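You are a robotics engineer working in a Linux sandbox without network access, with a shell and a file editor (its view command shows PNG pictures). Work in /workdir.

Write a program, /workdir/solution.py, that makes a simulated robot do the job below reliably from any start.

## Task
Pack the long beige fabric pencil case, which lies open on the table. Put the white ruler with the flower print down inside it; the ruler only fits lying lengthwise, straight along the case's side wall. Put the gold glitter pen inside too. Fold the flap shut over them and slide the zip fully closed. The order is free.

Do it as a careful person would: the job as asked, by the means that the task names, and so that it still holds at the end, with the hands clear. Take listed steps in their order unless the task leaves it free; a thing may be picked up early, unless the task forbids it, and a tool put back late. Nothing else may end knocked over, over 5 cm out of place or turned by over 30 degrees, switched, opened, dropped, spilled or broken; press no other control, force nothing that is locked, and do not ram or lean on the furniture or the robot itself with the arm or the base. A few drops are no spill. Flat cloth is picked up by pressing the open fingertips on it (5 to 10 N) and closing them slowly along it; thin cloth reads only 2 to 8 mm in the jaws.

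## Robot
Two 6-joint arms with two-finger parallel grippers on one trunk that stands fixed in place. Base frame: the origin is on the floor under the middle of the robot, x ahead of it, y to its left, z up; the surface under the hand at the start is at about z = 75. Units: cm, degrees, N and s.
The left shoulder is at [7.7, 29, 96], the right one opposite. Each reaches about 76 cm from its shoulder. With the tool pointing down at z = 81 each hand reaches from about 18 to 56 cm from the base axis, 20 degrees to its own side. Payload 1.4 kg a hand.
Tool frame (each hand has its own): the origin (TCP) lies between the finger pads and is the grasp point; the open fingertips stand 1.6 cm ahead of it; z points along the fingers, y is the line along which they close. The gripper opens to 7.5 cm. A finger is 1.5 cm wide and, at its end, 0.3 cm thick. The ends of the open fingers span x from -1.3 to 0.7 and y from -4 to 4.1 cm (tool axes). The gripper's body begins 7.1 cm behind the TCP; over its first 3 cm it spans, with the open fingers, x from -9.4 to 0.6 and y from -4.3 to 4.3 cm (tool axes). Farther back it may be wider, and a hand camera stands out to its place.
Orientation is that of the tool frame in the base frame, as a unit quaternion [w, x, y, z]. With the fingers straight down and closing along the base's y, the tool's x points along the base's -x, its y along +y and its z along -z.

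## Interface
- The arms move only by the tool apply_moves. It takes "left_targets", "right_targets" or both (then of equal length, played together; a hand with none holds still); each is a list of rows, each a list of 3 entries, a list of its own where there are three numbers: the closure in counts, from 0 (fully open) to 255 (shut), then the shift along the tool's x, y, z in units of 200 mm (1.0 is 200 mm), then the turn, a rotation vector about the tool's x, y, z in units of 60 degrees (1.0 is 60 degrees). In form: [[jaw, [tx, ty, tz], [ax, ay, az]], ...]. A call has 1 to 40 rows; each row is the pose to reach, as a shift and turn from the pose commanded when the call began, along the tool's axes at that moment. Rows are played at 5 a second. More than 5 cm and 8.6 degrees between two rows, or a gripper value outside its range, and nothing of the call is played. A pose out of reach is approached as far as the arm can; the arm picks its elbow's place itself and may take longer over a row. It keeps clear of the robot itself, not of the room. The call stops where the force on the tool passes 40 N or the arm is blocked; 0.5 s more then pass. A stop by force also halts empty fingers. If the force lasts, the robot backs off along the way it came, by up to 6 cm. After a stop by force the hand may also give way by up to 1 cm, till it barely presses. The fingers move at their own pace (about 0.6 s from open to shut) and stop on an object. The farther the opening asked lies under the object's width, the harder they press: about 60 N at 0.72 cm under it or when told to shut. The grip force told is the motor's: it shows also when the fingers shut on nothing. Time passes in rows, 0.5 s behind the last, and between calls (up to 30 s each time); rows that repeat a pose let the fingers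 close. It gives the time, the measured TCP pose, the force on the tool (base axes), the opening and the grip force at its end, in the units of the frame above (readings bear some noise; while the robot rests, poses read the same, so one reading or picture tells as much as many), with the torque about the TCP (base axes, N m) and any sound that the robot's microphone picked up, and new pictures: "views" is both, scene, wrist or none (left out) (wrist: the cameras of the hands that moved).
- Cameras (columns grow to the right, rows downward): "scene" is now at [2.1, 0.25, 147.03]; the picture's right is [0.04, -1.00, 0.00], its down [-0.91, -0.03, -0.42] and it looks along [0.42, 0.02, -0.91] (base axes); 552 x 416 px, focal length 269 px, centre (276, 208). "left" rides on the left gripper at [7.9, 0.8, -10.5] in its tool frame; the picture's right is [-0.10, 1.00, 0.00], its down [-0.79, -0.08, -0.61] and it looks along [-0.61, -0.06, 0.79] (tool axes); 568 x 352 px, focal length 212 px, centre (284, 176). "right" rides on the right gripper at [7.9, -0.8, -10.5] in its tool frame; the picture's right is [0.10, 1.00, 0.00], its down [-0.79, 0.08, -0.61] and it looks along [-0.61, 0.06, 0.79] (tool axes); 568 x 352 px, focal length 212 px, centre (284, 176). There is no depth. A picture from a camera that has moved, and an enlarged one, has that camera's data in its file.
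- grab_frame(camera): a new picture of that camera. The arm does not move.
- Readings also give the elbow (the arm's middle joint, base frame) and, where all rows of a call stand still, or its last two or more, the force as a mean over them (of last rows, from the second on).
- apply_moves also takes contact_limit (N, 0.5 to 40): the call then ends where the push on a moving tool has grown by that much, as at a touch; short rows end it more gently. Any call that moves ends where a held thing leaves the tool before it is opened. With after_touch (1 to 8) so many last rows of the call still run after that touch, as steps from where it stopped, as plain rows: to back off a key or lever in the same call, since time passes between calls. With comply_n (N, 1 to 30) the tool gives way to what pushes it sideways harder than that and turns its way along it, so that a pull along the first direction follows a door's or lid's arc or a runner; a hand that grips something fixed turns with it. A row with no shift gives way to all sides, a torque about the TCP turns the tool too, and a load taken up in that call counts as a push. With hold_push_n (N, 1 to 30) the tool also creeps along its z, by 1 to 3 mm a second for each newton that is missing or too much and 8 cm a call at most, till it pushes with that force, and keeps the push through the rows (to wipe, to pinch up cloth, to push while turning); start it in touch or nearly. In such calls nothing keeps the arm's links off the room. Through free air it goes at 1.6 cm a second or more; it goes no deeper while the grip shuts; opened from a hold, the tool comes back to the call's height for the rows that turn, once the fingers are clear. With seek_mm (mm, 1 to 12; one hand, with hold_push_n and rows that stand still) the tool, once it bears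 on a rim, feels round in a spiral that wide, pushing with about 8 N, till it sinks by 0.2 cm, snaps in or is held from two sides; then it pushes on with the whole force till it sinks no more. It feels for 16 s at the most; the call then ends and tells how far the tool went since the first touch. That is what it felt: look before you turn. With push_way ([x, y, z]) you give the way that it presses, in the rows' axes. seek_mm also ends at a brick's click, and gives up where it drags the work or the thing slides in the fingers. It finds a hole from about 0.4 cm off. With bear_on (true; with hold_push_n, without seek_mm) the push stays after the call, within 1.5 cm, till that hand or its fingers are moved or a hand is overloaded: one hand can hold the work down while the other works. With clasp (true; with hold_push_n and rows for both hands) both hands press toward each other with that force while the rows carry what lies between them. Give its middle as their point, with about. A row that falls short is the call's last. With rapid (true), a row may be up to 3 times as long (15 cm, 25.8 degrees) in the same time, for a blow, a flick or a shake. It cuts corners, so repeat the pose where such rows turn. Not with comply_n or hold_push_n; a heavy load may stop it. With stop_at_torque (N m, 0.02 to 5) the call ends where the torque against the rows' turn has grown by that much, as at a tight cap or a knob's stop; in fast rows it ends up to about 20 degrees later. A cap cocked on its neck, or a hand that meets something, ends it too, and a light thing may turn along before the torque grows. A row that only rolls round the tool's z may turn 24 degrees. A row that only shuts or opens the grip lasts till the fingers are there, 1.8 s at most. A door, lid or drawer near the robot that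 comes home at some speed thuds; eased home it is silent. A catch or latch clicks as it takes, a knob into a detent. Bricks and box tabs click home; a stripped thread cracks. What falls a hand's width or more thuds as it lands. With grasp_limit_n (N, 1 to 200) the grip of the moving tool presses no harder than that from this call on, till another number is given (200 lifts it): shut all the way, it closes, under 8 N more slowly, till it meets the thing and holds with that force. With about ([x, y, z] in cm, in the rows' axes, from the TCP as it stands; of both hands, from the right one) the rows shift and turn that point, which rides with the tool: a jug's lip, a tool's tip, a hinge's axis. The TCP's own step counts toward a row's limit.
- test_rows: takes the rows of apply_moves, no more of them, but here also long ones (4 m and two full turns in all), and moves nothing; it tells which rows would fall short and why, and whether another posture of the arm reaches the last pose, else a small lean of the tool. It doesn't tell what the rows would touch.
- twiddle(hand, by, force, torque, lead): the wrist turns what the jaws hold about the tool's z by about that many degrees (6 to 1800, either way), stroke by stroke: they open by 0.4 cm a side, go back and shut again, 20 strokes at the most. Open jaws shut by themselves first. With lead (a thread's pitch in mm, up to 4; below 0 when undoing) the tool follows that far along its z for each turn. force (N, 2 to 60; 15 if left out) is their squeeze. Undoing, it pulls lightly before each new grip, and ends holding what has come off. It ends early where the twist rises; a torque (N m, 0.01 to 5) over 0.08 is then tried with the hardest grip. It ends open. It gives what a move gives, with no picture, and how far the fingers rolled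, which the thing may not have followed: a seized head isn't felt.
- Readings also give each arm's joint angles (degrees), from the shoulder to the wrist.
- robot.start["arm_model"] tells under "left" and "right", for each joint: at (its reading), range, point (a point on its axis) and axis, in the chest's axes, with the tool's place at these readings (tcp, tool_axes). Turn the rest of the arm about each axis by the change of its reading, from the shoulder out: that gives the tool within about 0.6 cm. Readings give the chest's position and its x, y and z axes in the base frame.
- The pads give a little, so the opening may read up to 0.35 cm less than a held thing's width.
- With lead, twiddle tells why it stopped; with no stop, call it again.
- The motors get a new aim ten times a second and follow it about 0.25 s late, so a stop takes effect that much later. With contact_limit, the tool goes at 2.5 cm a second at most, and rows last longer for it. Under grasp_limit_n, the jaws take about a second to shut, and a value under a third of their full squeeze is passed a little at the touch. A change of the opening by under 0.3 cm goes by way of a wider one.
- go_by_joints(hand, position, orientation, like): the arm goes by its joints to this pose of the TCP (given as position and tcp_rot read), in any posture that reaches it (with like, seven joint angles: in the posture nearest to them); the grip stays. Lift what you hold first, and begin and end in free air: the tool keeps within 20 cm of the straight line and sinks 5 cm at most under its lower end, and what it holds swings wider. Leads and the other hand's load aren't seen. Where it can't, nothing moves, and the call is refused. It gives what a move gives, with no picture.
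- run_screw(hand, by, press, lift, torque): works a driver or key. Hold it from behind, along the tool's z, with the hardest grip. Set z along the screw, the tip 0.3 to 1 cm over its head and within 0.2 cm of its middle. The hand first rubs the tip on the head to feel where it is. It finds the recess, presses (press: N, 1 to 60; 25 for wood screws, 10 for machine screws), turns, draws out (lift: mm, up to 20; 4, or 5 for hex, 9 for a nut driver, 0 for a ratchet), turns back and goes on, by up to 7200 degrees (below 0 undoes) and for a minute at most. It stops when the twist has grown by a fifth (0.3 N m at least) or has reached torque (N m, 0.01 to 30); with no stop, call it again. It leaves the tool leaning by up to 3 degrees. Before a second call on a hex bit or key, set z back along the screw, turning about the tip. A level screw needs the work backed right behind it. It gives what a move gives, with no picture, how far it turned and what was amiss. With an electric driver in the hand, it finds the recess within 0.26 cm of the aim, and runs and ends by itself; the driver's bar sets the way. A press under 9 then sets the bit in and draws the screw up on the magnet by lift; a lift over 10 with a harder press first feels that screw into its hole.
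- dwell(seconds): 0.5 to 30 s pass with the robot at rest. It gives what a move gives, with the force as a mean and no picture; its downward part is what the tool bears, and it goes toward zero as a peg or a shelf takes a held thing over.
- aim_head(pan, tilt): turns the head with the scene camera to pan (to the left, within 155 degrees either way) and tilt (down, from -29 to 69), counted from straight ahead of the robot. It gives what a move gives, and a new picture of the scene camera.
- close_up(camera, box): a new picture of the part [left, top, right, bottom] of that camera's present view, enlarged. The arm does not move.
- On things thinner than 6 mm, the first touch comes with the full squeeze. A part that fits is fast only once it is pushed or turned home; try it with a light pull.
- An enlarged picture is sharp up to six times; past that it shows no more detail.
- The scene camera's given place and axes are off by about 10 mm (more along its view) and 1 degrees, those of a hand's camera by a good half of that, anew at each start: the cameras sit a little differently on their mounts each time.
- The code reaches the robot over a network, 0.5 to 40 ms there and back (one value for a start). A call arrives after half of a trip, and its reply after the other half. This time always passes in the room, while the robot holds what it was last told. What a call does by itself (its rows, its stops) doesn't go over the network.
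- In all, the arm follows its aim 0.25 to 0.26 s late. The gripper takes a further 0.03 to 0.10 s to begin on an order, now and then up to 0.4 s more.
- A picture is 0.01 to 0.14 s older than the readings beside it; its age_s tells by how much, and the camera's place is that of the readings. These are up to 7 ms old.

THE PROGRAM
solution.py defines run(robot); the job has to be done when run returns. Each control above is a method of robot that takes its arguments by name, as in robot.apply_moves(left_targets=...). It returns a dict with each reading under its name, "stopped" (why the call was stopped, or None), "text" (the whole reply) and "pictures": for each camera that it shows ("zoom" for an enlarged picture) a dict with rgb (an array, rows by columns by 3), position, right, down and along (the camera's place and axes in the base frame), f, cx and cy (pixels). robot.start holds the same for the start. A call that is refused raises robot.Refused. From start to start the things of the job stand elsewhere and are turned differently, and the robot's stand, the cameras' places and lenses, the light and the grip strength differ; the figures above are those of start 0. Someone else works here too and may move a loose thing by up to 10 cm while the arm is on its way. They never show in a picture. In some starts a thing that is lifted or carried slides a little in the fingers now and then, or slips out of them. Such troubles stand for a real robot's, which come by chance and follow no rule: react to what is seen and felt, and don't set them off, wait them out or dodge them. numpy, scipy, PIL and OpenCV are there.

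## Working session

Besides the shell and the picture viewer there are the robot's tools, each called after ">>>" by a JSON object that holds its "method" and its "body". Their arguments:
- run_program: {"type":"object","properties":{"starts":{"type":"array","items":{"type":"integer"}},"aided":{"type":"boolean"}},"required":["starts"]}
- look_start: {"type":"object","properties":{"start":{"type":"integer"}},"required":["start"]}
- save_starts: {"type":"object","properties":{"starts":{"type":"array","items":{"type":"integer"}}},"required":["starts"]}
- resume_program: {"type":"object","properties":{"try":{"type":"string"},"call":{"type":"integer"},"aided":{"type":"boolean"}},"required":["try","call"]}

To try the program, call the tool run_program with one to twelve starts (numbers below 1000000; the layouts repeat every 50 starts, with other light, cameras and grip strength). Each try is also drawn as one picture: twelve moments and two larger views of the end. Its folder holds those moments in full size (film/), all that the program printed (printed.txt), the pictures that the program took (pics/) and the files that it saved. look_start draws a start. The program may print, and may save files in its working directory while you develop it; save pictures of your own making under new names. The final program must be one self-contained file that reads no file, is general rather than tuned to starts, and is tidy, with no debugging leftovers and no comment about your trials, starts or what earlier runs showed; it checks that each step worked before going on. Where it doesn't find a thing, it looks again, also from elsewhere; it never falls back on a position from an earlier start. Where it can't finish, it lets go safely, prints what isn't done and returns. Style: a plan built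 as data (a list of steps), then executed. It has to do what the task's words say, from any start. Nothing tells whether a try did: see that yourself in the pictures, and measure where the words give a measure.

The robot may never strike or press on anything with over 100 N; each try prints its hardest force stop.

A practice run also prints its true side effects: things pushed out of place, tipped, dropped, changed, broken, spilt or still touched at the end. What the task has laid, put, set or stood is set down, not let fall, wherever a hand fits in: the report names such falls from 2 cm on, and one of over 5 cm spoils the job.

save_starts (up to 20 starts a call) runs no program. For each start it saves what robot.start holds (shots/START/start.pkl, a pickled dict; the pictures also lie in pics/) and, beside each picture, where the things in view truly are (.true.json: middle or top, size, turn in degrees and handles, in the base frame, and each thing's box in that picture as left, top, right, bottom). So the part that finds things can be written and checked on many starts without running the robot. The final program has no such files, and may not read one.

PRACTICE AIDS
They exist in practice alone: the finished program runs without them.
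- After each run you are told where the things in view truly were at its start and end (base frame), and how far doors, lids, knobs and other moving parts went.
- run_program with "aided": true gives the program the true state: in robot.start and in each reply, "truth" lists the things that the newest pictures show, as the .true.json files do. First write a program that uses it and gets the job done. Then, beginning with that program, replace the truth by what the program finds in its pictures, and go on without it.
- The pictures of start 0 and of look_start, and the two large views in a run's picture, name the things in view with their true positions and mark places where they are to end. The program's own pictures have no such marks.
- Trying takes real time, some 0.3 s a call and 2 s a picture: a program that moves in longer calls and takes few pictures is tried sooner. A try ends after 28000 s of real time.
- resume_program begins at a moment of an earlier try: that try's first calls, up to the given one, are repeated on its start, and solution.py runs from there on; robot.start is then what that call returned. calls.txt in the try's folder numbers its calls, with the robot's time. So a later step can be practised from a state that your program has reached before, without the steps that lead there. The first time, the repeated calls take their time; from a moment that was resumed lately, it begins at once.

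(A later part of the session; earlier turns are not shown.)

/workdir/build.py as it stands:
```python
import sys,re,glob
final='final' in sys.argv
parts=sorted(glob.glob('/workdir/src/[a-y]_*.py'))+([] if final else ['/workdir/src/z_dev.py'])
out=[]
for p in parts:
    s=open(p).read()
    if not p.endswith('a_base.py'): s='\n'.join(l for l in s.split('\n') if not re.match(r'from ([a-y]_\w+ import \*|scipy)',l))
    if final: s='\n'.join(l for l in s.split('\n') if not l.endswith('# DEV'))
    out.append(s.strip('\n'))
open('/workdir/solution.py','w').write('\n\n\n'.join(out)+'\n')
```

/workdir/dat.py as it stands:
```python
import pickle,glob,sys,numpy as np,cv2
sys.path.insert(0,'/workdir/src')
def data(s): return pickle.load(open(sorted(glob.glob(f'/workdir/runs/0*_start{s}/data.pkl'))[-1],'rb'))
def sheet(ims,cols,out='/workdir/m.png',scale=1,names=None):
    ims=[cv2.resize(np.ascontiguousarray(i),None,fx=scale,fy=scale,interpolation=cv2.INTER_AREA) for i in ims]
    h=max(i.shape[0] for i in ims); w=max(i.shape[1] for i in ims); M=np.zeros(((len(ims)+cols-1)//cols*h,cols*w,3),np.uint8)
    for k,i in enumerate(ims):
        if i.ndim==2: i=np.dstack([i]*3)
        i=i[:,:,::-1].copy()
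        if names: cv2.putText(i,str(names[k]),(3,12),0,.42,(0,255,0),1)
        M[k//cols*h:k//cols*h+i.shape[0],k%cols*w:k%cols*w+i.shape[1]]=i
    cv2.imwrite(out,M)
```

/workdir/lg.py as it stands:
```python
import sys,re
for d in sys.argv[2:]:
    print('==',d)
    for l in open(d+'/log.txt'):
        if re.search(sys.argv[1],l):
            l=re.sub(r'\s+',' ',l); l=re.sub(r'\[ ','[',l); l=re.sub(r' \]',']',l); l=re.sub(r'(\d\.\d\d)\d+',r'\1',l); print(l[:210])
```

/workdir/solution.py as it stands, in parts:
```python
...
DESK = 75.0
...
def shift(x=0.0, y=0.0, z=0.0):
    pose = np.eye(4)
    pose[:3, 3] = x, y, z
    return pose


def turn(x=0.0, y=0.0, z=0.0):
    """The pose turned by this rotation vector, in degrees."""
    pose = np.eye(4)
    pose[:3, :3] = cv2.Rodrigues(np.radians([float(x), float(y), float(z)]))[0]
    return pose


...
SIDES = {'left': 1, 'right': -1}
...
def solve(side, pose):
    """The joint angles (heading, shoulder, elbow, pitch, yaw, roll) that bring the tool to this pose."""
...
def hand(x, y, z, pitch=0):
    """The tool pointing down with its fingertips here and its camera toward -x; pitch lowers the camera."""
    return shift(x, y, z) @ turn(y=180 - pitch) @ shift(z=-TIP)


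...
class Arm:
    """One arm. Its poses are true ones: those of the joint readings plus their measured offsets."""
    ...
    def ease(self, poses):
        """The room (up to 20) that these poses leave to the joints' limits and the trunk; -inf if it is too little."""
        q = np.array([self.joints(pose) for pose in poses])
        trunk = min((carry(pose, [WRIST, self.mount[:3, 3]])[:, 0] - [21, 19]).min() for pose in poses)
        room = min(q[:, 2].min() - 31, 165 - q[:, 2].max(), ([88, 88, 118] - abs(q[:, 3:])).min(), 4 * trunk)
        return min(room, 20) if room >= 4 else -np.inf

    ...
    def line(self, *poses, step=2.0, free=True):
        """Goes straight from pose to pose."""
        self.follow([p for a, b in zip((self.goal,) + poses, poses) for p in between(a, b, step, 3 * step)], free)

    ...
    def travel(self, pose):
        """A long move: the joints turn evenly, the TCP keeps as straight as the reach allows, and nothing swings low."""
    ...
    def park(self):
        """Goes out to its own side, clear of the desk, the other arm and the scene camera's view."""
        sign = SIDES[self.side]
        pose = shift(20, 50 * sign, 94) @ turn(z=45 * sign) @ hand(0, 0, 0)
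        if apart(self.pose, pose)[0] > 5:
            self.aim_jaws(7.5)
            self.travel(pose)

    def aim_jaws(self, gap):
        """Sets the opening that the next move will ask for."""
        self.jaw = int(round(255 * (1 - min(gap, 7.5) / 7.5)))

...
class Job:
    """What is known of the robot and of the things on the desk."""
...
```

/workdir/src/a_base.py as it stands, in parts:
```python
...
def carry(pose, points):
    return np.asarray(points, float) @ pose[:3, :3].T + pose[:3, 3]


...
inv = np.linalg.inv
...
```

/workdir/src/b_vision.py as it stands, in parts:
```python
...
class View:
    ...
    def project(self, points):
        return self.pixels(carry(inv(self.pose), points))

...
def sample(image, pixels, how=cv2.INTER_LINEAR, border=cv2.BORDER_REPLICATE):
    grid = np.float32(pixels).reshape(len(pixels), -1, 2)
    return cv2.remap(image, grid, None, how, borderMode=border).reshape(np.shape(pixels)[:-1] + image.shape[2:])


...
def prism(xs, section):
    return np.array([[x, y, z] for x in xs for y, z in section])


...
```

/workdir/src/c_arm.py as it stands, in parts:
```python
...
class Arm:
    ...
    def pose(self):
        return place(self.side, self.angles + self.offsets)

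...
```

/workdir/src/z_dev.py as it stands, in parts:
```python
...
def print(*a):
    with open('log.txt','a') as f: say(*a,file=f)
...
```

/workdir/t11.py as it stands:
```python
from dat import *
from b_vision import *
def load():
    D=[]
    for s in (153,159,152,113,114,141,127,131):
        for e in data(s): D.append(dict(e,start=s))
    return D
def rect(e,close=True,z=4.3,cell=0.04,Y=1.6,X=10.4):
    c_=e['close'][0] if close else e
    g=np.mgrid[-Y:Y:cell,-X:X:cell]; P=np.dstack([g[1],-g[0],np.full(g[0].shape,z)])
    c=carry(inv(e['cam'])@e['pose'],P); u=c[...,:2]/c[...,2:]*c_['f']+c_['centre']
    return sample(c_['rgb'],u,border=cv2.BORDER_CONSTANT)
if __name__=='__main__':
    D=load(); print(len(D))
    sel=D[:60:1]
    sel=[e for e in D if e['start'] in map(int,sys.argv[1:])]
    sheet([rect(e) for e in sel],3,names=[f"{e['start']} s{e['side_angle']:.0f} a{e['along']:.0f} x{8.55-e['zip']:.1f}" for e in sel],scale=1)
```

```bash
cd /workdir; python lg.py 'stretch|held|holder|pinched|drawn|tugged|zipped|slider|flap |pressed|squeezed|>>|Trying' runs/026_start153 runs/026_start136 runs/026_start152 | cut -c1-200
```

```text
== runs/026_start153
flap False 0.35 eye [2.03 -14.29 18.7] 
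 [83s] squeezed r gap 4.73 miss [0.25 0.07 0.29] | case [-0.71 1.27 -0.22] 0 t0 flap 39.3 zip 16.0 
 [96s] pressed r gap 0.00 miss [0.15 0.21 0.47] | case [-0.71 1.27 -0.22] 0 t0 flap 0.4 zip 16.0 
flap True 1.01 eye [3.08 -14.52 18.85] 
 slider -7.10 true -7.45 sign 0.08 0.00 
flap True 1.03 eye [1.8 -14.27 19.3] 
 slider -7.05 true -7.45 sign 0.08 0.00 
stretch -7.1 0.5 hold 8 room 3.0 left -8 [lean -40 -8 cam 173] holder 17 [lean 14 -14 cam -121] 
 [114s] held [7.49 -0.41 3.65] r gap 0.00 miss [-0.02 0.28 1.79] | case [0.36 1.12 -0.04] 1 t0 flap -0.0 zip 16.0 
 [125s] pinched [-6.81 0.26 3.92] l gap 0.37 miss [0.22 -0.13 0.51] | case [0.19 1.29 -0.03] 1 t0 flap -0.0 zip 15.98 
 holder [7.4 -0.18 3.67] F [-3.8 -1.7 6.6] drawer F [3.7 -0.9 2.9] 
 [129s] drawn [0.1 0.37 4.04] l gap 0.37 miss [0.34 0.5 0.62] | case [0.19 1.29 -0.03] 1 t0 flap -0.0 zip 9.31 
 holder [7.41 -0.11 3.64] F [-2.6 -1.7 6.5] drawer F [-7.8 5.5 1.5] 
 [130s] tugged [0.89 0.4 4.04] l gap 0.37 miss [0.37 0.35 0.63] | case [0.19 1.39 -0.03] 1 t0 flap -0.0 zip 8.55 
 holder [7.41 -0.1 3.64] F [-2.9 -2.2 6.3] drawer F [-6.5 6. 2.3] 
 [139s] zipped l gap 7.51 miss [-0.15 -0.2 -0.04] flap -0.0 zip 8.31 
flap False 0.99 eye [1.53 -14.86 18.94] 
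flap False 1.02 eye [1.58 -14.33 18.77] 
 [164s] squeezed r gap 4.73 miss [0.13 0.06 0.1] | case [0.49 0.88 0.13] 1 t0 flap -0.0 zip 8.31 
 [177s] pressed r gap 0.10 miss [0.27 0.27 0.76] | case [0.49 0.88 0.13] 1 t0 flap -0.0 zip 8.31 
flap True 1.02 eye [1.6 -14.06 18.73] 
 slider 0.40 true 0.24 sign 0.09 0.00 
flap True 1.01 eye [1.9 -14.41 18.66] 
 slider 0.35 true 0.24 sign 0.09 0.00 
stretch 0.3 9.4 hold -8 room 2.8 right 4 [lean 10 -0 cam 180] holder 15 [lean -29 -15 cam -43] 
 [201s] held [-7.06 0.11 3.59] l gap 0.00 miss [0.42 -0.62 1.77] | case [1.04 2.06 0.04] -0 t0 flap -0.0 zip 8.31 
 [216s] pinched [0.25 0.45 4.16] r gap 0.47 miss [0.45 0.1 0.5] | case [0.76 1.23 0.1] -0 t0 flap -0.0 zip 8.32 
 holder [-7.39 -0.78 3.64] F [-0.1 0.6 4.8] drawer F [4.5 1.5 2.1] 
 [220s] drawn [8.65 0.38 4.18] r gap 0.47 miss [0.39 0.71 0.51] | case [8.86 1.04 0.1] 1 t0 flap -0.0 zip 8.24 
 holder [-7.49 -1.03 2.62] F [1. -0.6 3.2] drawer F [8.5 2.6 1.5] 
 [221s] tugged [9.26 0.37 4.16] r gap 0.47 miss [0.38 0.7 0.49] | case [9.47 0.95 0.1] 1 t0 flap -0.0 zip 8.24 
 holder [-7.5 -1.04 2.6] F [0.8 -0.6 3.3] drawer F [7.4 1.9 0.4] 
 >> stopped in row 1 (right hand): the force on the tool changed by as much as was asked; the commanded pose now lies on the row's line, as far along as the tool got [] 
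 [231s] zipped r gap 7.47 miss [0. 0. 0.] flap -0.0 zip 8.24 
Trying to close the zip: the case is not where it was 
flap True 0.99 eye [2.61 -14.64 18.75] 
 slider 0.60 true 0.31 sign 0.09 0.00 
stretch 0.6 9.4 hold -8 room 2.9 right 15 [lean 10 -0 cam 180] holder 15 [lean -29 -15 cam -43] 
 [276s] held [-7.58 0.22 4.52] l gap 0.00 miss [0.52 -0.11 1.75] | case [0.75 1.13 0.74] 1 t6 flap -0.0 zip 8.24 
 [288s] pinched [0.51 0.29 4.31] r gap 0.45 miss [0.29 0.1 0.53] | case [0.59 1.03 0.26] -0 t0 flap -0.0 zip 8.24 
 holder [-7.65 0.02 4.19] F [-2.9 0.6 3.9] drawer F [-2.9 -0.6 1.7] 
 [292s] drawn [8.75 0.17 4.34] r gap 0.42 miss [0.18 0.6 0.55] | case [8.6 0.65 0.26] 1 t0 flap -0.0 zip 8.19 
 holder [-7.74 0.07 3.83] F [-2.6 0.4 2.6] drawer F [2.3 1.4 0.7] 
 [293s] tugged [9.31 0.19 4.3] r gap 0.42 miss [0.2 0.54 0.52] | case [9.2 0.75 0.26] 1 t0 flap -0.0 zip 8.19 
 holder [-7.75 0.06 3.81] F [-2.2 1.1 2.7] drawer F [-10.8 1.9 0.8] 
 [301s] zipped r gap 7.49 miss [0.11 -0.43 0.22] flap -0.0 zip 8.19 
Trying to close the zip: the case is not where it was 
flap True 0.99 eye [2.58 -14.33 18.7] 
 slider 0.80 true 0.36 sign 0.09 0.00 
stretch 0.8 9.4 hold -8 room 2.7 right 18 [lean -0 -0 cam 180] holder 12 [lean -45 -34 cam -59] 
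 [343s] held [-7.24 0.05 3.97] l gap 0.02 miss [0.43 -0.53 1.72] | case [0.45 1.06 0.04] 1 t0 flap -0.0 zip 8.19 
 [354s] pinched [0.73 0.05 3.78] r gap 0.42 miss [0.05 0.07 0.54] | case [0.89 0.6 -0.05] 2 t0 flap -0.0 zip 8.19 
 holder [-6.87 -0.18 3.78] F [-4.1 2.6 3.8] drawer F [3.5 0.3 3.1] 
 [359s] drawn [8.95 0.23 3.82] r gap 0.42 miss [0.23 0.4 0.56] | case [8.79 0.7 -0.05] 1 t0 flap -0.0 zip 8.19 
 holder [-6.93 -0.24 3.58] F [-2.9 1.7 2.8] drawer F [-7. 1.9 1.1] 
 [359s] tugged [9.06 0.23 3.77] r gap 0.42 miss [0.24 0.62 0.51] | case [8.89 0.7 -0.05] 1 t0 flap -0.0 zip 8.19 
 holder [-6.93 -0.24 3.56] F [-2.2 2.9 4.1] drawer F [-3.8 2.3 2.9] 
 [367s] zipped r gap 7.49 miss [-0.09 -0.48 0.08] | case [8.89 0.6 -0.05] 1 t0 flap -0.0 zip 8.19 
flap True 0.99 eye [-5.91 -13.79 18.66] 
 slider 0.85 true 0.36 sign 0.05 0.00 
stretch 0.8 9.4 hold -8 room 2.3 right 19 [lean 0 -0 cam -0] holder 10 [lean -50 -50 cam 138] 
 [394s] held [-7.88 0.74 4.] l gap 0.01 miss [0.43 -0.46 1.74] | case [0.62 0.97 -0.29] 0 t0 flap -0.0 zip 8.19 
 [410s] pinched [0.89 0.26 3.57] r gap 0.47 miss [0.26 -0.05 0.51] | case [0.26 0.94 -0.25] 1 t0 flap -0.0 zip 8.19 
 holder [-8.3 0.65 4.05] F [-4.1 5. 3.8] drawer F [2. 0.4 3.1] 
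 [414s] drawn [9.01 0.44 3.6] r gap 0.48 miss [0.44 0.33 0.55] | case [8.36 1.04 -0.25] 1 t0 flap -0.0 zip 8.17 
 holder [-8.48 0.48 3.28] F [-2. 1.2 1.3] drawer F [-4.7 1.5 1.3] 
 [414s] tugged [9.11 0.44 3.59] r gap 0.48 miss [0.45 0.61 0.54] | case [8.36 1.04 -0.25] 1 t0 flap -0.0 zip 8.17 
 holder [-8.49 0.47 3.27] F [-1. 1.7 2.4] drawer F [-0.9 1.7 2.5] 
 [425s] zipped r gap 7.51 miss [0.06 -0.42 0.24] | case [8.36 1.04 -0.25] 1 t0 flap -0.0 zip 8.17 
Trying to close the zip: the case is not where it was 
flap True 0.98 eye [2.73 -14.55 19.06] 
 slider 0.55 true 0.38 sign 0.08 0.00 
Trying to close the zip: the zip is out of reach 
flap True 0.97 eye [2.94 -14.72 18.98] 
 slider 0.60 true 0.38 sign 0.08 0.00 
Trying to close the zip: the zip is out of reach 
flap True 0.98 eye [2.94 -14.8 18.86] 
 slider 0.55 true 0.38 sign 0.08 0.00 
Trying to close the zip: the zip is out of reach 
flap True 0.99 eye [3.01 -14.64 19.12] 
 slider 0.55 true 0.38 sign 0.08 0.00 
Trying to close the zip: the zip is out of reach 
flap False 0.97 eye [2.92 -14.45 18.98] 
flap True 1.0 eye [1.82 -14.04 18.9] 
 slider 0.60 true 0.38 sign 0.08 0.01 
flap True 0.98 eye [1.66 -14.67 18.17] 
 slider 0.55 true 0.38 sign 0.07 0.00 
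Trying to close the zip: the zip is out of reach 
== runs/026_start136
flap False 0.31 eye [-2.09 -15.33 19.49] 
 [95s] squeezed l gap 4.73 miss [0.12 0.06 -0.09] | case [0.55 1.2 -0.04] -3 t0 flap 2.6 zip 16.0 
 [106s] pressed l gap 0.00 miss [0.18 0.01 0.53] | case [0.55 1.2 -0.04] -3 t0 flap -0.0 zip 16.0 
flap False 1.01 eye [-1.8 -14.86 19.23] 
Trying to fold the flap shut: the flap is not shut 
flap True 1.0 eye [-2.62 -15.19 19.56] 
 slider -7.25 true -7.45 sign 0.06 0.00 
flap True 0.99 eye [-1.95 -15.21 18.6] 
 slider -7.30 true -7.45 sign 0.07 0.00 
stretch -7.3 0.5 hold 8 room 1.6 left -7 [lean 30 -8 cam 5] holder 10 [lean 50 50 cam -42] 
 [155s] held [7.98 -1.08 3.91] r gap 0.00 miss [0.39 0.76 1.73] | case [0.46 1.52 0.27] -2 t0 flap -0.0 zip 16.0 
 [167s] pinched [-7.47 -0.01 4.27] l gap 0.45 miss [0.11 0.03 0.79] | case [0.63 1.29 0.25] -1 t0 flap -0.0 zip 16.0 
 holder [8.22 -1.01 3.87] F [-3.9 -1.6 4.4] drawer F [-0.5 0.6 3.2] 
 [171s] drawn [-0.84 0.04 4.34] l gap 0.45 miss [1.26 -0.1 0.88] | case [0.63 1.29 0.25] -1 t1 flap -0.0 zip 9.45 
 holder [8.21 -1.02 3.88] F [-3.3 -1.8 4.2] drawer F [6. -2.5 0.2] 
 [172s] tugged [0.33 0.04 4.33] l gap 0.45 miss [1.26 -0.11 0.86] | case [0.73 1.3 0.25] -1 t1 flap -0.0 zip 8.32 
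 holder [8.21 -1.03 3.88] F [-1.6 -1.5 4.3] drawer F [5.3 -1.2 -0.5] 
 [180s] zipped l gap 7.49 miss [-0.09 0.07 0.02] flap -0.0 zip 8.31 
flap True 1.01 eye [-2.55 -15.07 19.44] 
 slider 0.40 true 0.24 sign 0.03 0.00 
stretch 0.4 9.4 hold -4.5 room 2.6 right -11 [lean 31 16 cam -9] holder 12 [lean 17 -43 cam 5] 
 [206s] held [-4.16 0.23 3.95] l gap 0.00 miss [0.09 -0.2 1.81] | case [0.49 1.9 0.12] -4 t0 flap -0.0 zip 8.31 
 [216s] pinched [0.15 0.03 4.13] r gap 0.48 miss [0.17 -0.11 0.65] | case [0.43 1.83 -0.01] -2 t0 flap -0.0 zip 8.48 
 holder [-4.08 0.04 3.83] F [0. 2. 6.2] drawer F [-3.7 -3.7 3.1] 
 [220s] drawn [8. 0.1 4.15] r gap 0.48 miss [1.26 -0.28 0.68] | case [0.53 1.83 -0.01] -2 t0 flap -0.0 zip 0.8 
 holder [-4.07 0.07 3.81] F [-1.3 1.9 5.2] drawer F [5.1 3.8 -0.4] 
 [222s] tugged [8.8 0.08 4.14] r gap 0.48 miss [1.57 -0.28 0.67] | case [0.53 1.83 -0.01] -2 t0 flap -0.0 zip -0.0 
 holder [-4.07 0.07 3.81] F [-0.3 1.3 6.2] drawer F [5.2 2.7 -1.1] 
 >> stopped in row 1 (right hand): the force on the tool changed by as much as was asked; the commanded pose now lies on the row's line, as far along as the tool got [] 
 [232s] zipped r gap 7.48 miss [0. 0. 0.] flap -0.0 zip 0.0 
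flap False 1.01 eye [-2.06 -15.74 21.58] 
flap False 1.0 eye [-1.99 -15.24 20.97] 
 [265s] squeezed l gap 4.71 miss [-0.06 -0.09 0.19] | case [0.47 1.44 -0.14] -1 t0 flap -0.0 zip 0.0 
 [278s] pressed l gap 0.01 miss [0.12 -0.23 0.59] | case [0.47 1.44 -0.14] -1 t0 flap -0.0 zip 0.0 
flap True 0.98 eye [-2. -15.12 19.23] 
 slider 8.30 true 8.55 sign 0.02 0.01 
flap True 0.98 eye [-2.19 -15.25 19.29] 
 slider 8.40 true 8.55 sign 0.02 0.00 
== runs/026_start152
flap False 0.53 eye [1.5 14.74 17.71] 
 [88s] squeezed l gap 4.71 miss [-0.09 0.07 -0.35] | case [0.08 -0.52 0.14] -1 t0 flap 4.5 zip 16.0 
 [99s] pressed l gap 0.00 miss [0.06 -0.18 0.49] | case [0.08 -0.52 0.14] -1 t0 flap -0.0 zip 16.0 
flap True 0.99 eye [1.15 14.74 17.71] 
 slider -7.20 true -7.45 sign 0.07 0.01 
flap True 1.0 eye [1.3 14.66 17.71] 
 slider -7.20 true -7.45 sign 0.06 0.01 
stretch -7.2 0.5 hold 8 room 2.6 right 5 [lean -30 -0 cam 180] holder 15 [lean 15 29 cam 142] 
 [121s] held [7.69 -0.3 3.65] l gap 0.00 miss [0.52 -0.25 1.76] | case [-0.21 -1.01 0.01] -2 t0 flap -0.0 zip 16.0 
 [132s] pinched [-7.09 -0.14 3.94] r gap 0.45 miss [0.15 -0.02 0.47] | case [-0.03 -0.59 0.07] -1 t0 flap -0.0 zip 15.98 
 holder [7.98 0.18 3.73] F [-1.2 1.4 8.2] drawer F [-1.9 -1.7 3.7] 
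 [135s] drawn [-0.88 -0.15 3.96] r gap 0.45 miss [-0.59 -1.31 0.47] | case [0.16 -0.71 0.07] -1 t0 flap -0.0 zip 9.96 
 holder [8.07 0.08 3.73] F [-2.3 2.5 9.1] drawer F [-5.5 -7.1 3.8] 
 [136s] tugged [0.83 -0.18 4.] r gap 0.45 miss [-0.46 -1.14 0.51] | case [0.16 -0.71 0.07] -1 t0 flap -0.0 zip 8.29 
 holder [8.09 0.05 3.73] F [-2.3 2.1 8.4] drawer F [-6.3 -8. 3.5] 
 [144s] zipped r gap 7.52 miss [-0.29 -0.03 -0.25] flap -0.0 zip 7.94 
flap True 1.0 eye [0.79 14.93 17.82] 
 slider 0.80 true 0.61 sign 0.08 0.01 
stretch 0.8 9.4 hold -8 room 2.8 left 20 [lean -0 -0 cam 180] holder 12 [lean -45 -34 cam 121] 
 [173s] held [-7.71 0.49 3.85] r gap 0.00 miss [0.18 0.51 1.81] | case [0.69 -0.29 0.08] -1 t0 flap -0.0 zip 7.94 
 [186s] pinched [0.78 -0.05 3.91] l gap 0.47 miss [0.03 -0.04 0.53] | case [0.42 -0.61 0.12] -1 t0 flap -0.0 zip 7.98 
 holder [-8.11 0.22 3.84] F [-2.1 -3.2 5.6] drawer F [-2.4 1.1 3.6] 
 [190s] drawn [8.81 -0.1 3.86] l gap 0.47 miss [-0.21 -0.51 0.47] | case [7.63 -0.78 0.12] 0 t0 flap -0.0 zip 7.44 
 holder [-8.19 -0.12 2.61] F [-0.8 -0.2 3.7] drawer F [-7. 0.4 1.5] 
 [191s] tugged [9.24 -0.13 3.86] l gap 0.47 miss [-0.23 -0.6 0.47] | case [8.08 -0.73 0.12] -1 t0 flap -0.0 zip 7.44 
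 holder [-8.2 -0.11 2.6] F [-1.7 -1.7 2.5] drawer F [-7.3 0.5 2.] 
 >> stopped in row 1 (left hand): the force on the tool changed by as much as was asked; the commanded pose now lies on the row's line, as far along as the tool got [] 
 [200s] zipped l gap 7.47 miss [0. 0. 0.] flap -0.0 zip 7.44 
flap True 0.97 eye [-5.45 15.01 18.12] 
 slider 2.00 true 1.11 sign 0.08 0.01 
stretch 2.0 9.4 hold -8 room 2.8 left 17 [lean -0 -0 cam 180] holder 13 [lean -30 30 cam -107] 
 [235s] held [-7.47 -0.74 4.15] r gap 0.01 miss [0.64 0.38 1.79] | case [0.75 -0.91 -0.] -1 t0 flap -0.0 zip 7.44 
 [246s] pinched [2.04 -0.29 3.84] l gap 0.40 miss [0.26 -0.12 0.46] | case [0.31 -0.74 0.08] -2 t0 flap -0.0 zip 7.44 
 holder [-7.84 -0.44 4.26] F [-1.5 -0.6 4.5] drawer F [-4.5 1.8 1.3] 
 [250s] drawn [8.92 -0.12 3.82] l gap 0.41 miss [-0.13 -0.43 0.42] | case [6.74 -0.83 0.08] 0 t0 flap -0.0 zip 7.23 
 holder [-8.28 -0.23 3.01] F [0.1 0.5 1.8] drawer F [-9. -1.3 0.] 
 [251s] tugged [9.43 -0.12 3.85] l gap 0.41 miss [-0.11 -0.39 0.45] | case [7.27 -0.73 0.08] 0 t0 flap -0.0 zip 7.23 
 holder [-8.28 -0.23 3.] F [-0.1 0.3 0.6] drawer F [-0.8 -1.6 0.1] 
 [258s] zipped l gap 7.49 miss [-0.36 0.35 -0.08] flap -0.0 zip 7.23 
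flap True 0.98 eye [-6.08 14.96 18.29] 
 slider 1.30 true 1.32 sign 0.03 0.02 
flap True 1.03 eye [-22.18 -8.61 15.55] 
 slider 8.45 true 1.32 sign 0.12 0.04 
```

```bash
cd /workdir; cat t15.py; python lg.py 'slider|flap ' runs/026_start142 runs/026_start128 runs/026_start131| cut -c1-100 | grep -v '\[.*s\]'
```

```text
from dat import *
from b_vision import *
def rect(e,z=4.3,cell=0.04,Y=2.4,X=10.4):
    g=np.mgrid[-Y:Y:cell,-X:X:cell]; P=np.dstack([g[1],-g[0],np.full(g[0].shape,z)])
    c=carry(inv(e['cam'])@e['pose'],P); u=c[...,:2]/c[...,2:]*e['f']+e.get('centre',[283.5,175.5])
    return sample(e['rgb'],u,border=cv2.BORDER_CONSTANT)
if __name__=='__main__':
    ims=[];names=[]
    for s,ks in ((142,(0,3,5,8)),(128,(0,2,4)),(136,(0,2)),(153,(0,)),(152,(0,)),(131,(0,))):
        L=pickle.load(open(f'runs/026_start{s}/log.pkl','rb')); S=[e for e in L if e['kind']=='slider']
        for k in ks:
            if k<len(S): e=S[k]; ims.append(rect(e)); names.append(f"{s} {k} x {e['x']:.1f} true {8.55-e['zip']:.1f}")
        if s in (128,136,142): e=L[0]; ims.append(rect(e)); names.append(f'{s} open')
    sheet(ims,3,names=names)
== runs/026_start142
flap False 0.31 eye [0.92 15.62 19.01] 
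flap True 1.07 eye [0.86 15.44 19.24] 
 slider 8.40 true -7.45 sign 0.02 0.01 
flap True 1.07 eye [0.83 15.43 19.1] 
 slider 8.40 true -7.45 sign 0.02 0.01 
Trying to close the zip: the fingers missed the slider 
flap True 1.08 eye [0.74 15.96 19.07] 
 slider 8.40 true -7.40 sign 0.02 0.01 
Trying to close the zip: the fingers missed the slider 
flap True 1.08 eye [0.72 15.84 19.17] 
 slider 5.90 true -7.40 sign 0.01 0.01 
flap True 0.99 eye [0.37 -16.23 18.88] 
 slider -7.20 true -7.40 sign 0.08 0.01 
flap True 1.09 eye [0.48 15.75 19.41] 
 slider -1.95 true -2.04 sign 0.05 0.02 
flap True 1.07 eye [0.4 15.84 20.92] 
 slider -1.20 true -1.36 sign 0.04 0.02 
flap True 1.09 eye [0.41 15.44 20.02] 
 slider 0.25 true 0.08 sign 0.04 0.02 
flap True 1.08 eye [0.47 15.92 19.88] 
 slider 3.35 true 3.31 sign 0.06 0.02 
flap True 1.1 eye [-4.84 16.16 18.93] 
 slider 3.95 true 3.78 sign 0.03 0.02 
flap True 0.99 eye [-5.54 -15.99 18.99] 
 slider 3.85 true 3.78 sign 0.09 0.02 
flap False 0.98 eye [0.23 -16.34 18.88] 
flap False 0.99 eye [0.02 -16.15 18.53] 
flap True 1.12 eye [-3.69 15.55 18.83] 
 slider 8.30 true 3.78 sign 0.02 0.02 
flap False 0.98 eye [0.45 -16.27 18.86] 
Trying to close the zip: the flap is not shut 
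flap False 0.98 eye [0.23 -16.36 18.8] 
flap False 0.99 eye [-0.07 -16.16 18.55] 
flap True 1.1 eye [-3.56 15.49 18.74] 
 slider 8.30 true 3.78 sign 0.02 0.02 
flap False 0.98 eye [0.56 -16.32 18.81] 
Trying to close the zip: the flap is not shut 
flap False 0.98 eye [0.22 -16.33 18.94] 
flap False 0.99 eye [-0.15 -16.1 18.57] 
flap True 1.12 eye [-3.58 15.37 18.87] 
 slider 8.30 true 3.78 sign 0.02 0.02 
flap False 0.99 eye [0.78 -16.38 18.82] 
Trying to close the zip: the flap is not shut 
flap False 0.98 eye [0.41 -16.38 18.94] 
flap False 0.98 eye [-0.14 -16.04 18.59] 
flap True 1.11 eye [-3.57 15.3 18.9] 
 slider 8.35 true 3.78 sign 0.02 0.02 
flap False 0.99 eye [0.64 -16.4 18.78] 
Trying to close the zip: the flap is not shut 
flap False 0.99 eye [0.29 -16.35 18.97] 
flap False 0.99 eye [0. -16.23 18.52] 
flap True 1.1 eye [-3.54 15.39 18.8] 
 slider 8.25 true 3.78 sign 0.02 0.02 
flap False 0.99 eye [0.52 -16.38 18.86] 
Trying to close the zip: the flap is not shut 
== runs/026_start128
flap False 0.76 eye [2.08 -14.08 18.91] 
flap True 1.02 eye [2.52 -14.34 19.19] 
 slider -7.20 true -7.45 sign 0.09 0.00 
flap True 1.02 eye [2.07 -14.2 19.17] 
 slider -7.20 true -7.45 sign 0.09 0.00 
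flap False 1.05 eye [1.25 -14.48 19.18] 
flap True 1.04 eye [2.06 -13.91 18.71] 
 slider 0.05 true -0.06 sign 0.08 0.00 
flap True 1.04 eye [2.04 -13.93 18.72] 
 slider 0.10 true -0.06 sign 0.08 0.01 
flap True 1.01 eye [1.71 -14.24 18.95] 
 slider 8.30 true 8.24 sign 0.03 0.01 
== runs/026_start131
flap True 0.25 eye [2.23 -13.85 18.54] 
flap True 1.04 eye [-1. 14.33 17.96] 
 slider -7.20 true -7.45 sign 0.04 0.01 
flap True 1.0 eye [1.45 14.21 18.61] 
 slider -7.10 true -7.45 sign 0.03 0.03 
flap True 1.0 eye [1.92 -13.92 18.9] 
 slider -7.15 true -7.45 sign 0.06 0.03 
flap True 1.0 eye [1.79 -13.56 18.76] 
 slider 0.50 true 0.34 sign 0.04 0.00 
flap False 1.0 eye [0.74 -13.73 18.8] 
flap True 1.01 eye [1.65 -13.47 18.51] 
 slider 8.50 true 8.55 sign 0.02 0.01 
flap True 1.01 eye [2.03 -13.96 18.54] 
 slider 8.50 true 8.55 sign 0.01 0.00 
```

```bash
cd /workdir; cat > t16.py <<'E'
from dat import *
ims=[];names=[]
for s,ks in ((142,(0,4,9,10)),(131,(1,4)),(136,(3,)),(152,(4,))):
    L=pickle.load(open(f'runs/026_start{s}/log.pkl','rb')); S=[e for e in L if e['kind']=='slider']
    for k in ks:
        if k<len(S): e=S[k]; ims.append(e['rgb'][60:290]); names.append(f"{s} {k} x {e['x']:.1f} true {8.55-e['zip']:.1f}")
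sheet(ims,2,names=names)
E
cat dat.py; python t16.py
```

```text
import pickle,glob,sys,numpy as np,cv2
sys.path.insert(0,'/workdir/src')
def data(s): return pickle.load(open(sorted(glob.glob(f'/workdir/runs/0*_start{s}/data.pkl'))[-1],'rb'))
def sheet(ims,cols,out='/workdir/m.png',scale=1,names=None):
    ims=[cv2.resize(np.ascontiguousarray(i),None,fx=scale,fy=scale,interpolation=cv2.INTER_AREA) for i in ims]
    h=max(i.shape[0] for i in ims); w=max(i.shape[1] for i in ims); M=np.zeros(((len(ims)+cols-1)//cols*h,cols*w,3),np.uint8)
    for k,i in enumerate(ims):
        if i.ndim==2: i=np.dstack([i]*3)
        i=i[:,:,::-1].copy()
        if names: cv2.putText(i,str(names[k]),(3,12),0,.42,(0,255,0),1)
        M[k//cols*h:k//cols*h+i.shape[0],k%cols*w:k%cols*w+i.shape[1]]=i
    cv2.imwrite(out,M)
```

View /workdir/m.png

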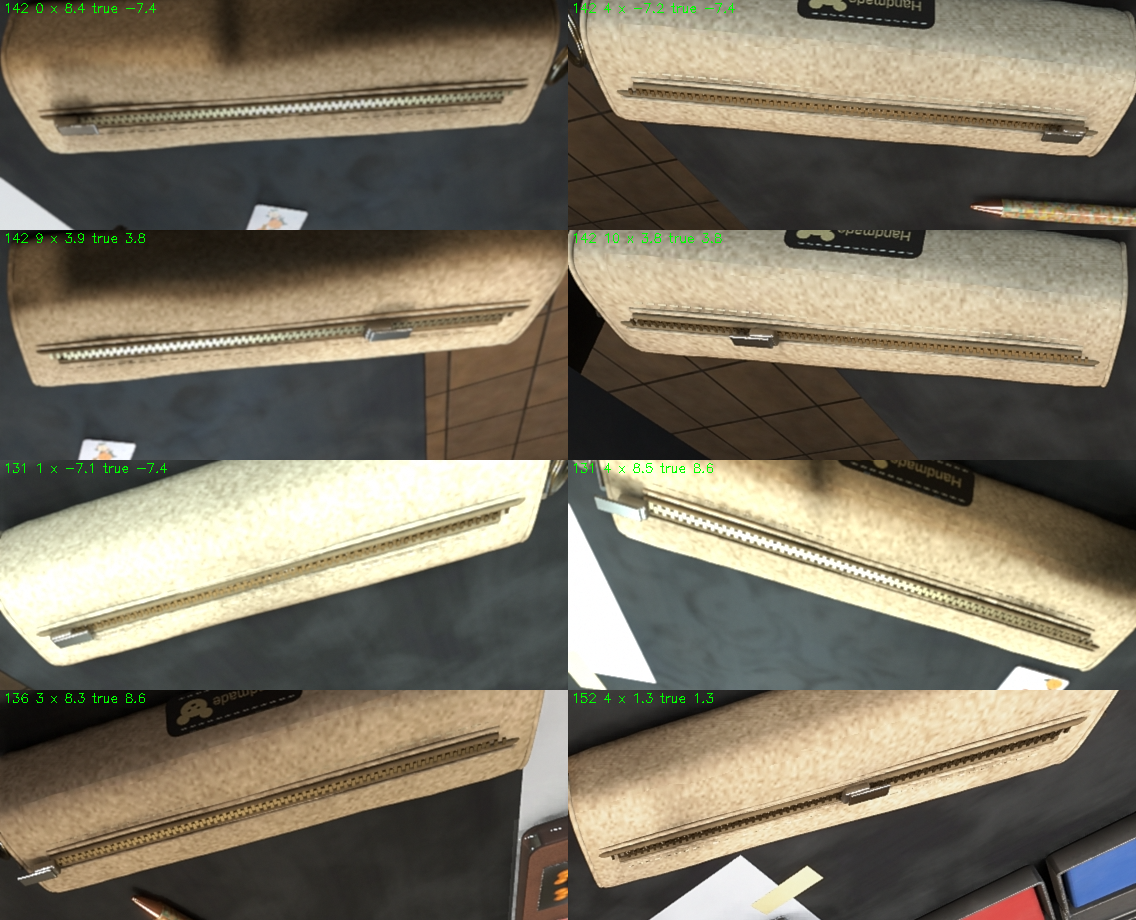

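```bash
cd /workdir; cat t12.py | head -50; python - <<'E'
import pickle,glob
for f in sorted(glob.glob('/workdir/runs/02[56]_*/log.pkl')):
    L=pickle.load(open(f,'rb')); S=[e for e in L if e['kind']=='slider']
    print(f[14:26],len(S),S[0].keys() if S else '')
E
```

```text
from t11 import *
def find_slider(view, case, r0=0.45, r1=1.0, w=0.12, lone=0.4):
    eye = carry(inv(case), view.pose[:3, 3]) - [0, 0, 4]
    middles = np.arange(-7.8, 8.8, 0.05)

    def rise(xs):
        points = prism(xs, [(0, z) for z in np.arange(4+r0, 4+r1, 0.1)]).reshape(len(xs), -1, 3)
        points[...,1]=-eye[1]/eye[2]*(points[...,2]-4.65); points[...,2]=4.65
        colours = np.log(sample(view.soft, view.project(carry(case, points))) + 12)
        return gaussian_filter(colours, (w/0.05, 0, 0), order=(1, 0, 0)).reshape(len(xs), -1)*w/0.05*2.5

    rear, front = rise(middles - 0.72), rise(middles + 0.72)
    beyond = middles + 0.72 + (middles - eye[0]) * 0.65 / eye[2] > 8.8
    scores = np.where(beyond, lone * (rear * rear).mean(1), -(rear * front).mean(1))
    scores=np.sqrt(np.maximum(scores,0))
    k=scores.argmax()
    return middles[k], scores[k], scores[abs(middles-middles[k])>1.8].max()
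D=[e for e in load() if abs(e['side_angle'])>25]
for p in ((0.45,1.0,0.12,0.4),(0.35,1.0,0.12,0.4),(0.55,1.0,0.12,0.4),(0.45,1.0,0.16,0.4)):
  out=[]
  for e in D:
    c=e['close'][0]
    class V(View):
        def __init__(s): s.pose=e['cam']; s.f=c['f']; s.centre=c['centre']; s.soft=cv2.GaussianBlur(np.float32(c['rgb']),(0,0),.7)
    x,a,b=find_slider(V(),e['pose'],*p); out.append((8.55-e['zip'],x-8.55+e['zip'],10*a,10*b))
  o=np.array(sorted(out)); np.set_printoptions(precision=1,suppress=True,linewidth=250); print(p); print(o.T[int(p!=(0.45,1.0,0.12,0.4)):])
025_start113 0 
025_start114 0 
025_start127 0 
025_start131 0 
025_start141 0 
025_start152 0 
025_start153 0 
025_start159 0 
026_start128 5 dict_keys(['kind', 'rgb', 'cam', 'f', 'centre', 'pose', 'zip', 'x'])
026_start131 6 dict_keys(['kind', 'rgb', 'cam', 'f', 'centre', 'pose', 'zip', 'x'])
026_start136 5 dict_keys(['kind', 'rgb', 'cam', 'f', 'centre', 'pose', 'zip', 'x'])
026_start142 16 dict_keys(['kind', 'rgb', 'cam', 'f', 'centre', 'pose', 'zip', 'x'])
026_start152 6 dict_keys(['kind', 'rgb', 'cam', 'f', 'centre', 'pose', 'zip', 'x'])
026_start153 13 dict_keys(['kind', 'rgb', 'cam', 'f', 'centre', 'pose', 'zip', 'x'])
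```

```bash
cd /workdir; cat t11.py | head -30; cat > t17.py <<'E'
from dat import *
from b_vision import *
from scipy.ndimage import median_filter, uniform_filter1d
import t11
class V(View):
    def __init__(s,rgb,cam,f,centre): s.pose=cam; s.f=f; s.centre=centre; s.soft=cv2.GaussianBlur(np.float32(rgb),(0,0),.7)
def load():
    D=[]
    for e in t11.load():
        if abs(e['side_angle'])>25:
            c=e['close'][0]; D.append(('025',V(c['rgb'],e['cam'],c['f'],c['centre']),e['pose'],8.55-e['zip']))
    for f in sorted(glob.glob('/workdir/runs/0[2-9][0-9]_*/log.pkl')):
        for k,e in enumerate(e for e in pickle.load(open(f,'rb')) if e['kind']=='slider'):
            D.append((f[14:17]+f[23:26]+f'.{k}',V(e['rgb'],e['cam'],e['f'],e['centre']),e['pose'],8.55-e['zip']))
    return D
def strip(view,case,xs,ups):
    eye = carry(inv(case), view.pose[:3, 3]) - [0, 0, 4]
    points = prism(xs, [(-eye[1] / eye[2] * up, 4.65) for up in ups]).reshape(len(xs), -1, 3)
    return sample(view.soft, view.project(carry(case, points)))
if __name__=='__main__':
    D=load(); print(len(D))
    ims=[strip(v,c,np.arange(-9.5,10,0.05),np.arange(0.9,-1.1,-0.05)).transpose(1,0,2).astype(np.uint8) for n,v,c,t in D]
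    for im,(n,v,c,t) in zip(ims,D): im[:3,int((t+9.5)/.05)-14:int((t+9.5)/.05)+15]=(255,0,0); im[[12,24],:8]=(0,255,0)
    sheet(ims,3)
E
python t17.py
```

```text
from dat import *
from b_vision import *
def load():
    D=[]
    for s in (153,159,152,113,114,141,127,131):
        for e in data(s): D.append(dict(e,start=s))
    return D
def rect(e,close=True,z=4.3,cell=0.04,Y=1.6,X=10.4):
    c_=e['close'][0] if close else e
    g=np.mgrid[-Y:Y:cell,-X:X:cell]; P=np.dstack([g[1],-g[0],np.full(g[0].shape,z)])
    c=carry(inv(e['cam'])@e['pose'],P); u=c[...,:2]/c[...,2:]*c_['f']+c_['centre']
    return sample(c_['rgb'],u,border=cv2.BORDER_CONSTANT)
if __name__=='__main__':
    D=load(); print(len(D))
    sel=D[:60:1]
    sel=[e for e in D if e['start'] in map(int,sys.argv[1:])]
    sheet([rect(e) for e in sel],3,names=[f"{e['start']} s{e['side_angle']:.0f} a{e['along']:.0f} x{8.55-e['zip']:.1f}" for e in sel],scale=1)
84
```

View /workdir/m.png

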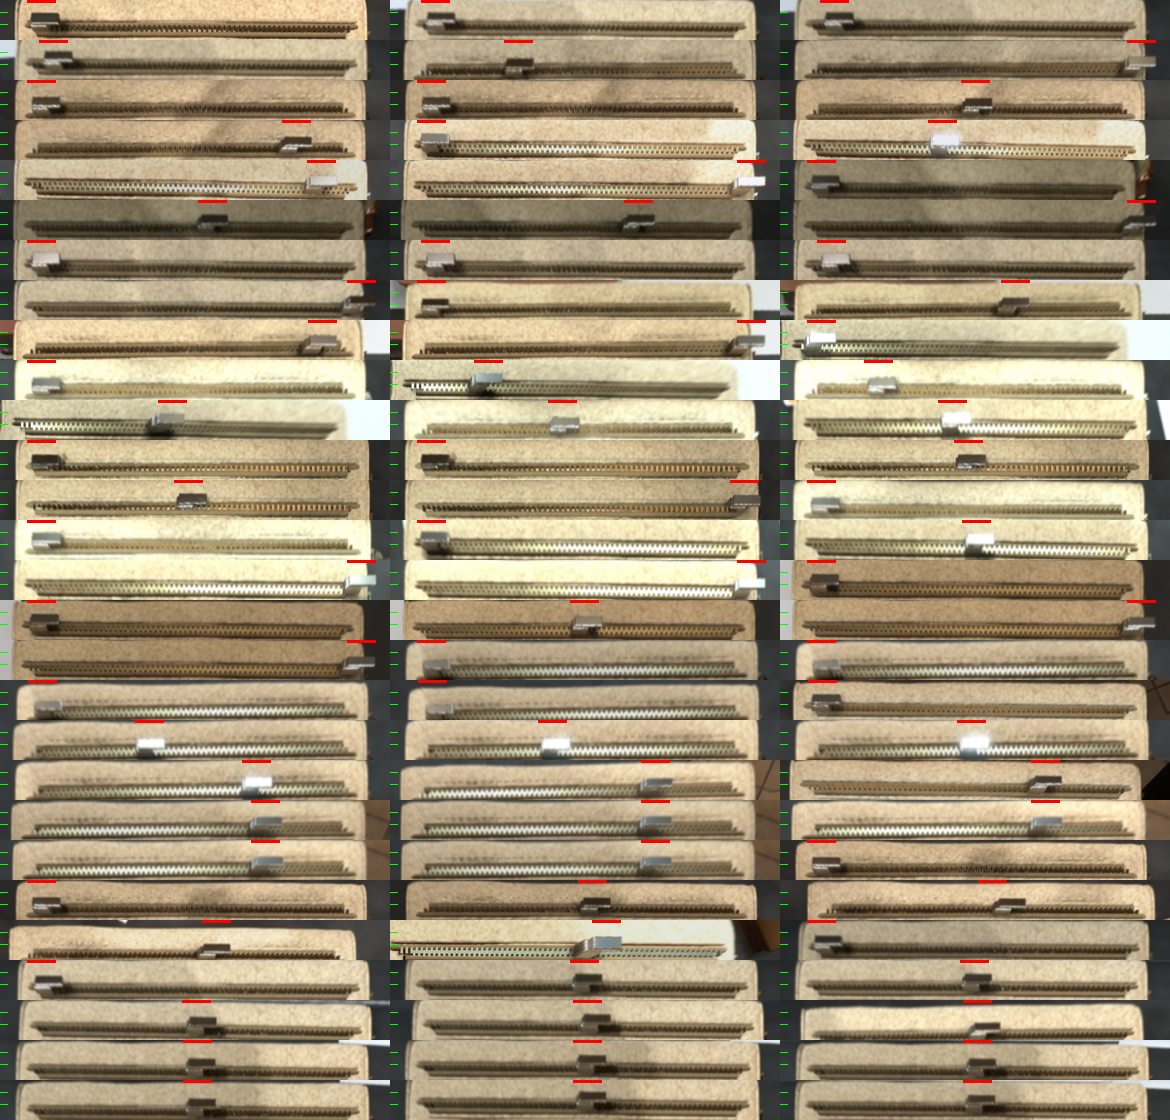

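```bash
cd /workdir; cat > t18.py <<'E'
from t17 import *
D=load()
xs=np.arange(-7.8,8.8,0.05)
def signs(view,case,k=3,ups=(-0.3,0.35),lone=0.4,band=False,mode='edge',sig=2.8,off=0.72):
    eye = carry(inv(case), view.pose[:3, 3]) - [0, 0, 4]
    base=0
    if band:
        u=np.arange(-1.0,0.3,0.05); s=np.log(strip(view,case,np.arange(-6,6,0.05),u)+12).mean(-1)
        rough=np.median(abs(np.diff(s,axis=0)),0)+np.median(abs(np.gradient(s,axis=1)),0)
        base=u[gaussian_filter(rough,3).argmax()]+0.55
    M=np.array([[1/3,k,0],[1/3,0,0],[1/3,-k,0]])[:,:2]
    def feat(x): return np.log(strip(view,case,x,base+np.arange(*ups,0.1))+12)@M
    def rise(x): return gaussian_filter(feat(x),(sig,0,0),order=(1,0,0)).reshape(len(x),-1)
    rear,front=rise(xs-off),rise(xs+off)
    over = xs + 0.72 + (xs - eye[0]) * 0.65 / eye[2] > 8.8
    e=np.sqrt(np.maximum(np.where(over,lone*(rear*rear).mean(1),-(rear*front).mean(1)),0))
    if mode=='edge': return e
    X=np.arange(-8.6,9.6,0.05); c=np.log(strip(view,case,X,base+np.arange(*ups,0.1))+12); ch=c[...,0]-c[...,2]
    grey=np.maximum(np.median(ch,0)-ch,0).mean(1)
    g=np.array([grey[(X>x-0.65)&(X<min(x+0.65,max(8.5,x-0.3)))].mean() for x in xs])
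    return np.sqrt(e*g)
def ev(show=False,**kw):
    o=[]
    for n,v,c,t in D:
        s=signs(v,c,**kw); near=abs(xs-t)<0.9; far=abs(xs-t)>1.8
        o.append((t,xs[near][s[near].argmax()]-t,s[near].max(),s[near].max()/(s[far].max()+1e-9),s[far].max()))
    o=np.array(o); r=np.sort(o[:,3]); end=o[:,0]>8.1
    print(kw,'worst ratios',r[:7].round(2),'min sign',np.sort(o[:,2])[:3].round(3),'max false',np.sort(o[:,4])[-3:].round(3),'err sd',o[:,1].std().round(2),'end err',o[end,1].round(1))
    if show: print([(D[i][0],o[i].round(3)) for i in np.argsort(o[:,3])[:5]])
np.set_printoptions(linewidth=250,suppress=True)
if __name__=='__main__':
  for band in (False,True):
    for mode in ('edge','both'):
        for k in (0,1.5,3): ev(k=k,band=band,mode=mode)
E
python t18.py
```

```text
{'k': 0, 'band': False, 'mode': 'edge'} worst ratios [0.17 0.42 0.45 0.48 0.65 0.66 0.72] min sign [0.004 0.009 0.009] max false [0.021 0.021 0.085] err sd 0.16 end err [-0.1 -0.2 -0.  -0.  -0.2  0.1 -0.1 -0.1 -0.3 -0.2]
{'k': 1.5, 'band': False, 'mode': 'edge'} worst ratios [0.32 0.37 0.52 0.6  0.63 0.93 1.14] min sign [0.004 0.011 0.011] max false [0.021 0.026 0.086] err sd 0.16 end err [-0.1 -0.2 -0.  -0.  -0.2  0.1 -0.1 -0.1 -0.1 -0.1]
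{'k': 3, 'band': False, 'mode': 'edge'} worst ratios [0.32 0.61 0.75 0.88 0.94 0.95 1.03] min sign [0.004 0.018 0.02 ] max false [0.032 0.037 0.091] err sd 0.16 end err [-0.1 -0.2 -0.  -0.2 -0.2  0.1 -0.1 -0.1 -0.1 -0.1]
{'k': 0, 'band': False, 'mode': 'both'} worst ratios [0.74 0.97 0.98 1.22 1.27 1.28 1.32] min sign [0.01  0.013 0.015] max false [0.048 0.052 0.062] err sd 0.15 end err [-0.  -0.1  0.  -0.1 -0.1  0.1 -0.1 -0.1 -0.2 -0.1]
{'k': 1.5, 'band': False, 'mode': 'both'} worst ratios [0.55 0.94 1.21 1.23 1.23 1.24 1.34] min sign [0.01  0.013 0.015] max false [0.062 0.065 0.068] err sd 0.15 end err [-0.  -0.1 -0.  -0.2 -0.   0.1 -0.1 -0.  -0.  -0. ]
{'k': 3, 'band': False, 'mode': 'both'} worst ratios [0.52 0.88 1.12 1.13 1.17 1.24 1.27] min sign [0.008 0.014 0.015] max false [0.082 0.087 0.091] err sd 0.16 end err [-0.  -0.1 -0.  -0.2 -0.   0.1 -0.1 -0.  -0.  -0. ]
{'k': 0, 'band': True, 'mode': 'edge'} worst ratios [0.18 0.2  0.44 0.45 0.51 0.58 0.62] min sign [0.004 0.011 0.011] max false [0.034 0.035 0.079] err sd 0.29 end err [-0.1 -0.2 -0.2 -0.2 -0.2 -0.3 -0.2 -0.2 -0.2 -0.2]
{'k': 1.5, 'band': True, 'mode': 'edge'} worst ratios [0.29 0.42 0.49 0.61 0.62 0.89 0.92] min sign [0.006 0.012 0.016] max false [0.037 0.038 0.079] err sd 0.26 end err [-0.1 -0.2 -0.2 -0.2 -0.2 -0.1 -0.2 -0.2 -0.2 -0.2]
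{'k': 3, 'band': True, 'mode': 'edge'} worst ratios [0.78 0.79 0.82 0.95 1.06 1.09 1.15] min sign [0.022 0.027 0.031] max false [0.044 0.047 0.081] err sd 0.23 end err [-0.1 -0.2 -0.2 -0.2 -0.2 -0.1 -0.2 -0.2 -0.2 -0.2]
{'k': 0, 'band': True, 'mode': 'both'} worst ratios [0.62 0.7  0.78 0.84 0.85 0.89 0.93] min sign [0.015 0.026 0.028] max false [0.085 0.085 0.089] err sd 0.23 end err [-0.1 -0.2 -0.2 -0.2 -0.2  0.2 -0.2 -0.2 -0.2 -0.2]
{'k': 1.5, 'band': True, 'mode': 'both'} worst ratios [0.61 0.69 0.82 0.92 0.95 0.95 1.  ] min sign [0.023 0.026 0.028] max false [0.087 0.087 0.089] err sd 0.23 end err [-0.1 -0.2 -0.2 -0.2 -0.2 -0.1 -0.2 -0.2 -0.2 -0.2]
{'k': 3, 'band': True, 'mode': 'both'} worst ratios [0.5  0.67 0.77 0.86 0.9  0.9  0.91] min sign [0.027 0.028 0.03 ] max false [0.095 0.102 0.105] err sd 0.21 end err [-0.1 -0.2 -0.2 -0.3 -0.2 -0.1 -0.2 -0.2 -0.2 -0.2]
```

```bash
cd /workdir; cat > ex13.py <<'E'
def run(robot):
    job=Job(robot); R=[]
    for arm in job.arms:
        send=arm.send
        def logged(c,arm=arm,send=send,**k):
            send(c,**k); r=robot.dwell(seconds=0.5); arm.reply=r
            R.append((arm.side,solve(arm.side,arm.command),arm.angles,r[arm.side+'_ft_force'],r[arm.side+'_ft_torque']))
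        arm.send=logged
    for arm in job.arms: arm.park()
    for arm in job.arms:
        s=SIDES[arm.side]
        for x,y,z in ((0,0,0),(35,0,0),(-35,0,40),(0,-40,0),(25,25,180),(-30,-30,90)):
            p=shift(36,s*30,DESK)@turn(x,y)@turn(z=z)@hand(0,0,0)
            if arm.ease([p,shift(z=8)@p])<8 or carry(p,Arm.HOUSING)[:,2].min()<DESK+3: print('skip',x,y,z); continue
            try:
                arm.aim_jaws(0); arm.travel(shift(z=8)@p); arm.line(shift(z=1)@p)
                for d in (0.7,1.4,2.1): arm.line(shift(z=-d)@p,step=0.5,free=False)
                arm.line(shift(z=8)@p,free=False)
            except Trouble as t: print(t); arm.line(shift(z=8)@arm.pose)
        arm.park()
    pickle.dump(R,open('data.pkl','wb'))
E
python build.py; cat ex13.py >> solution.py
```

```text
(no output)
```

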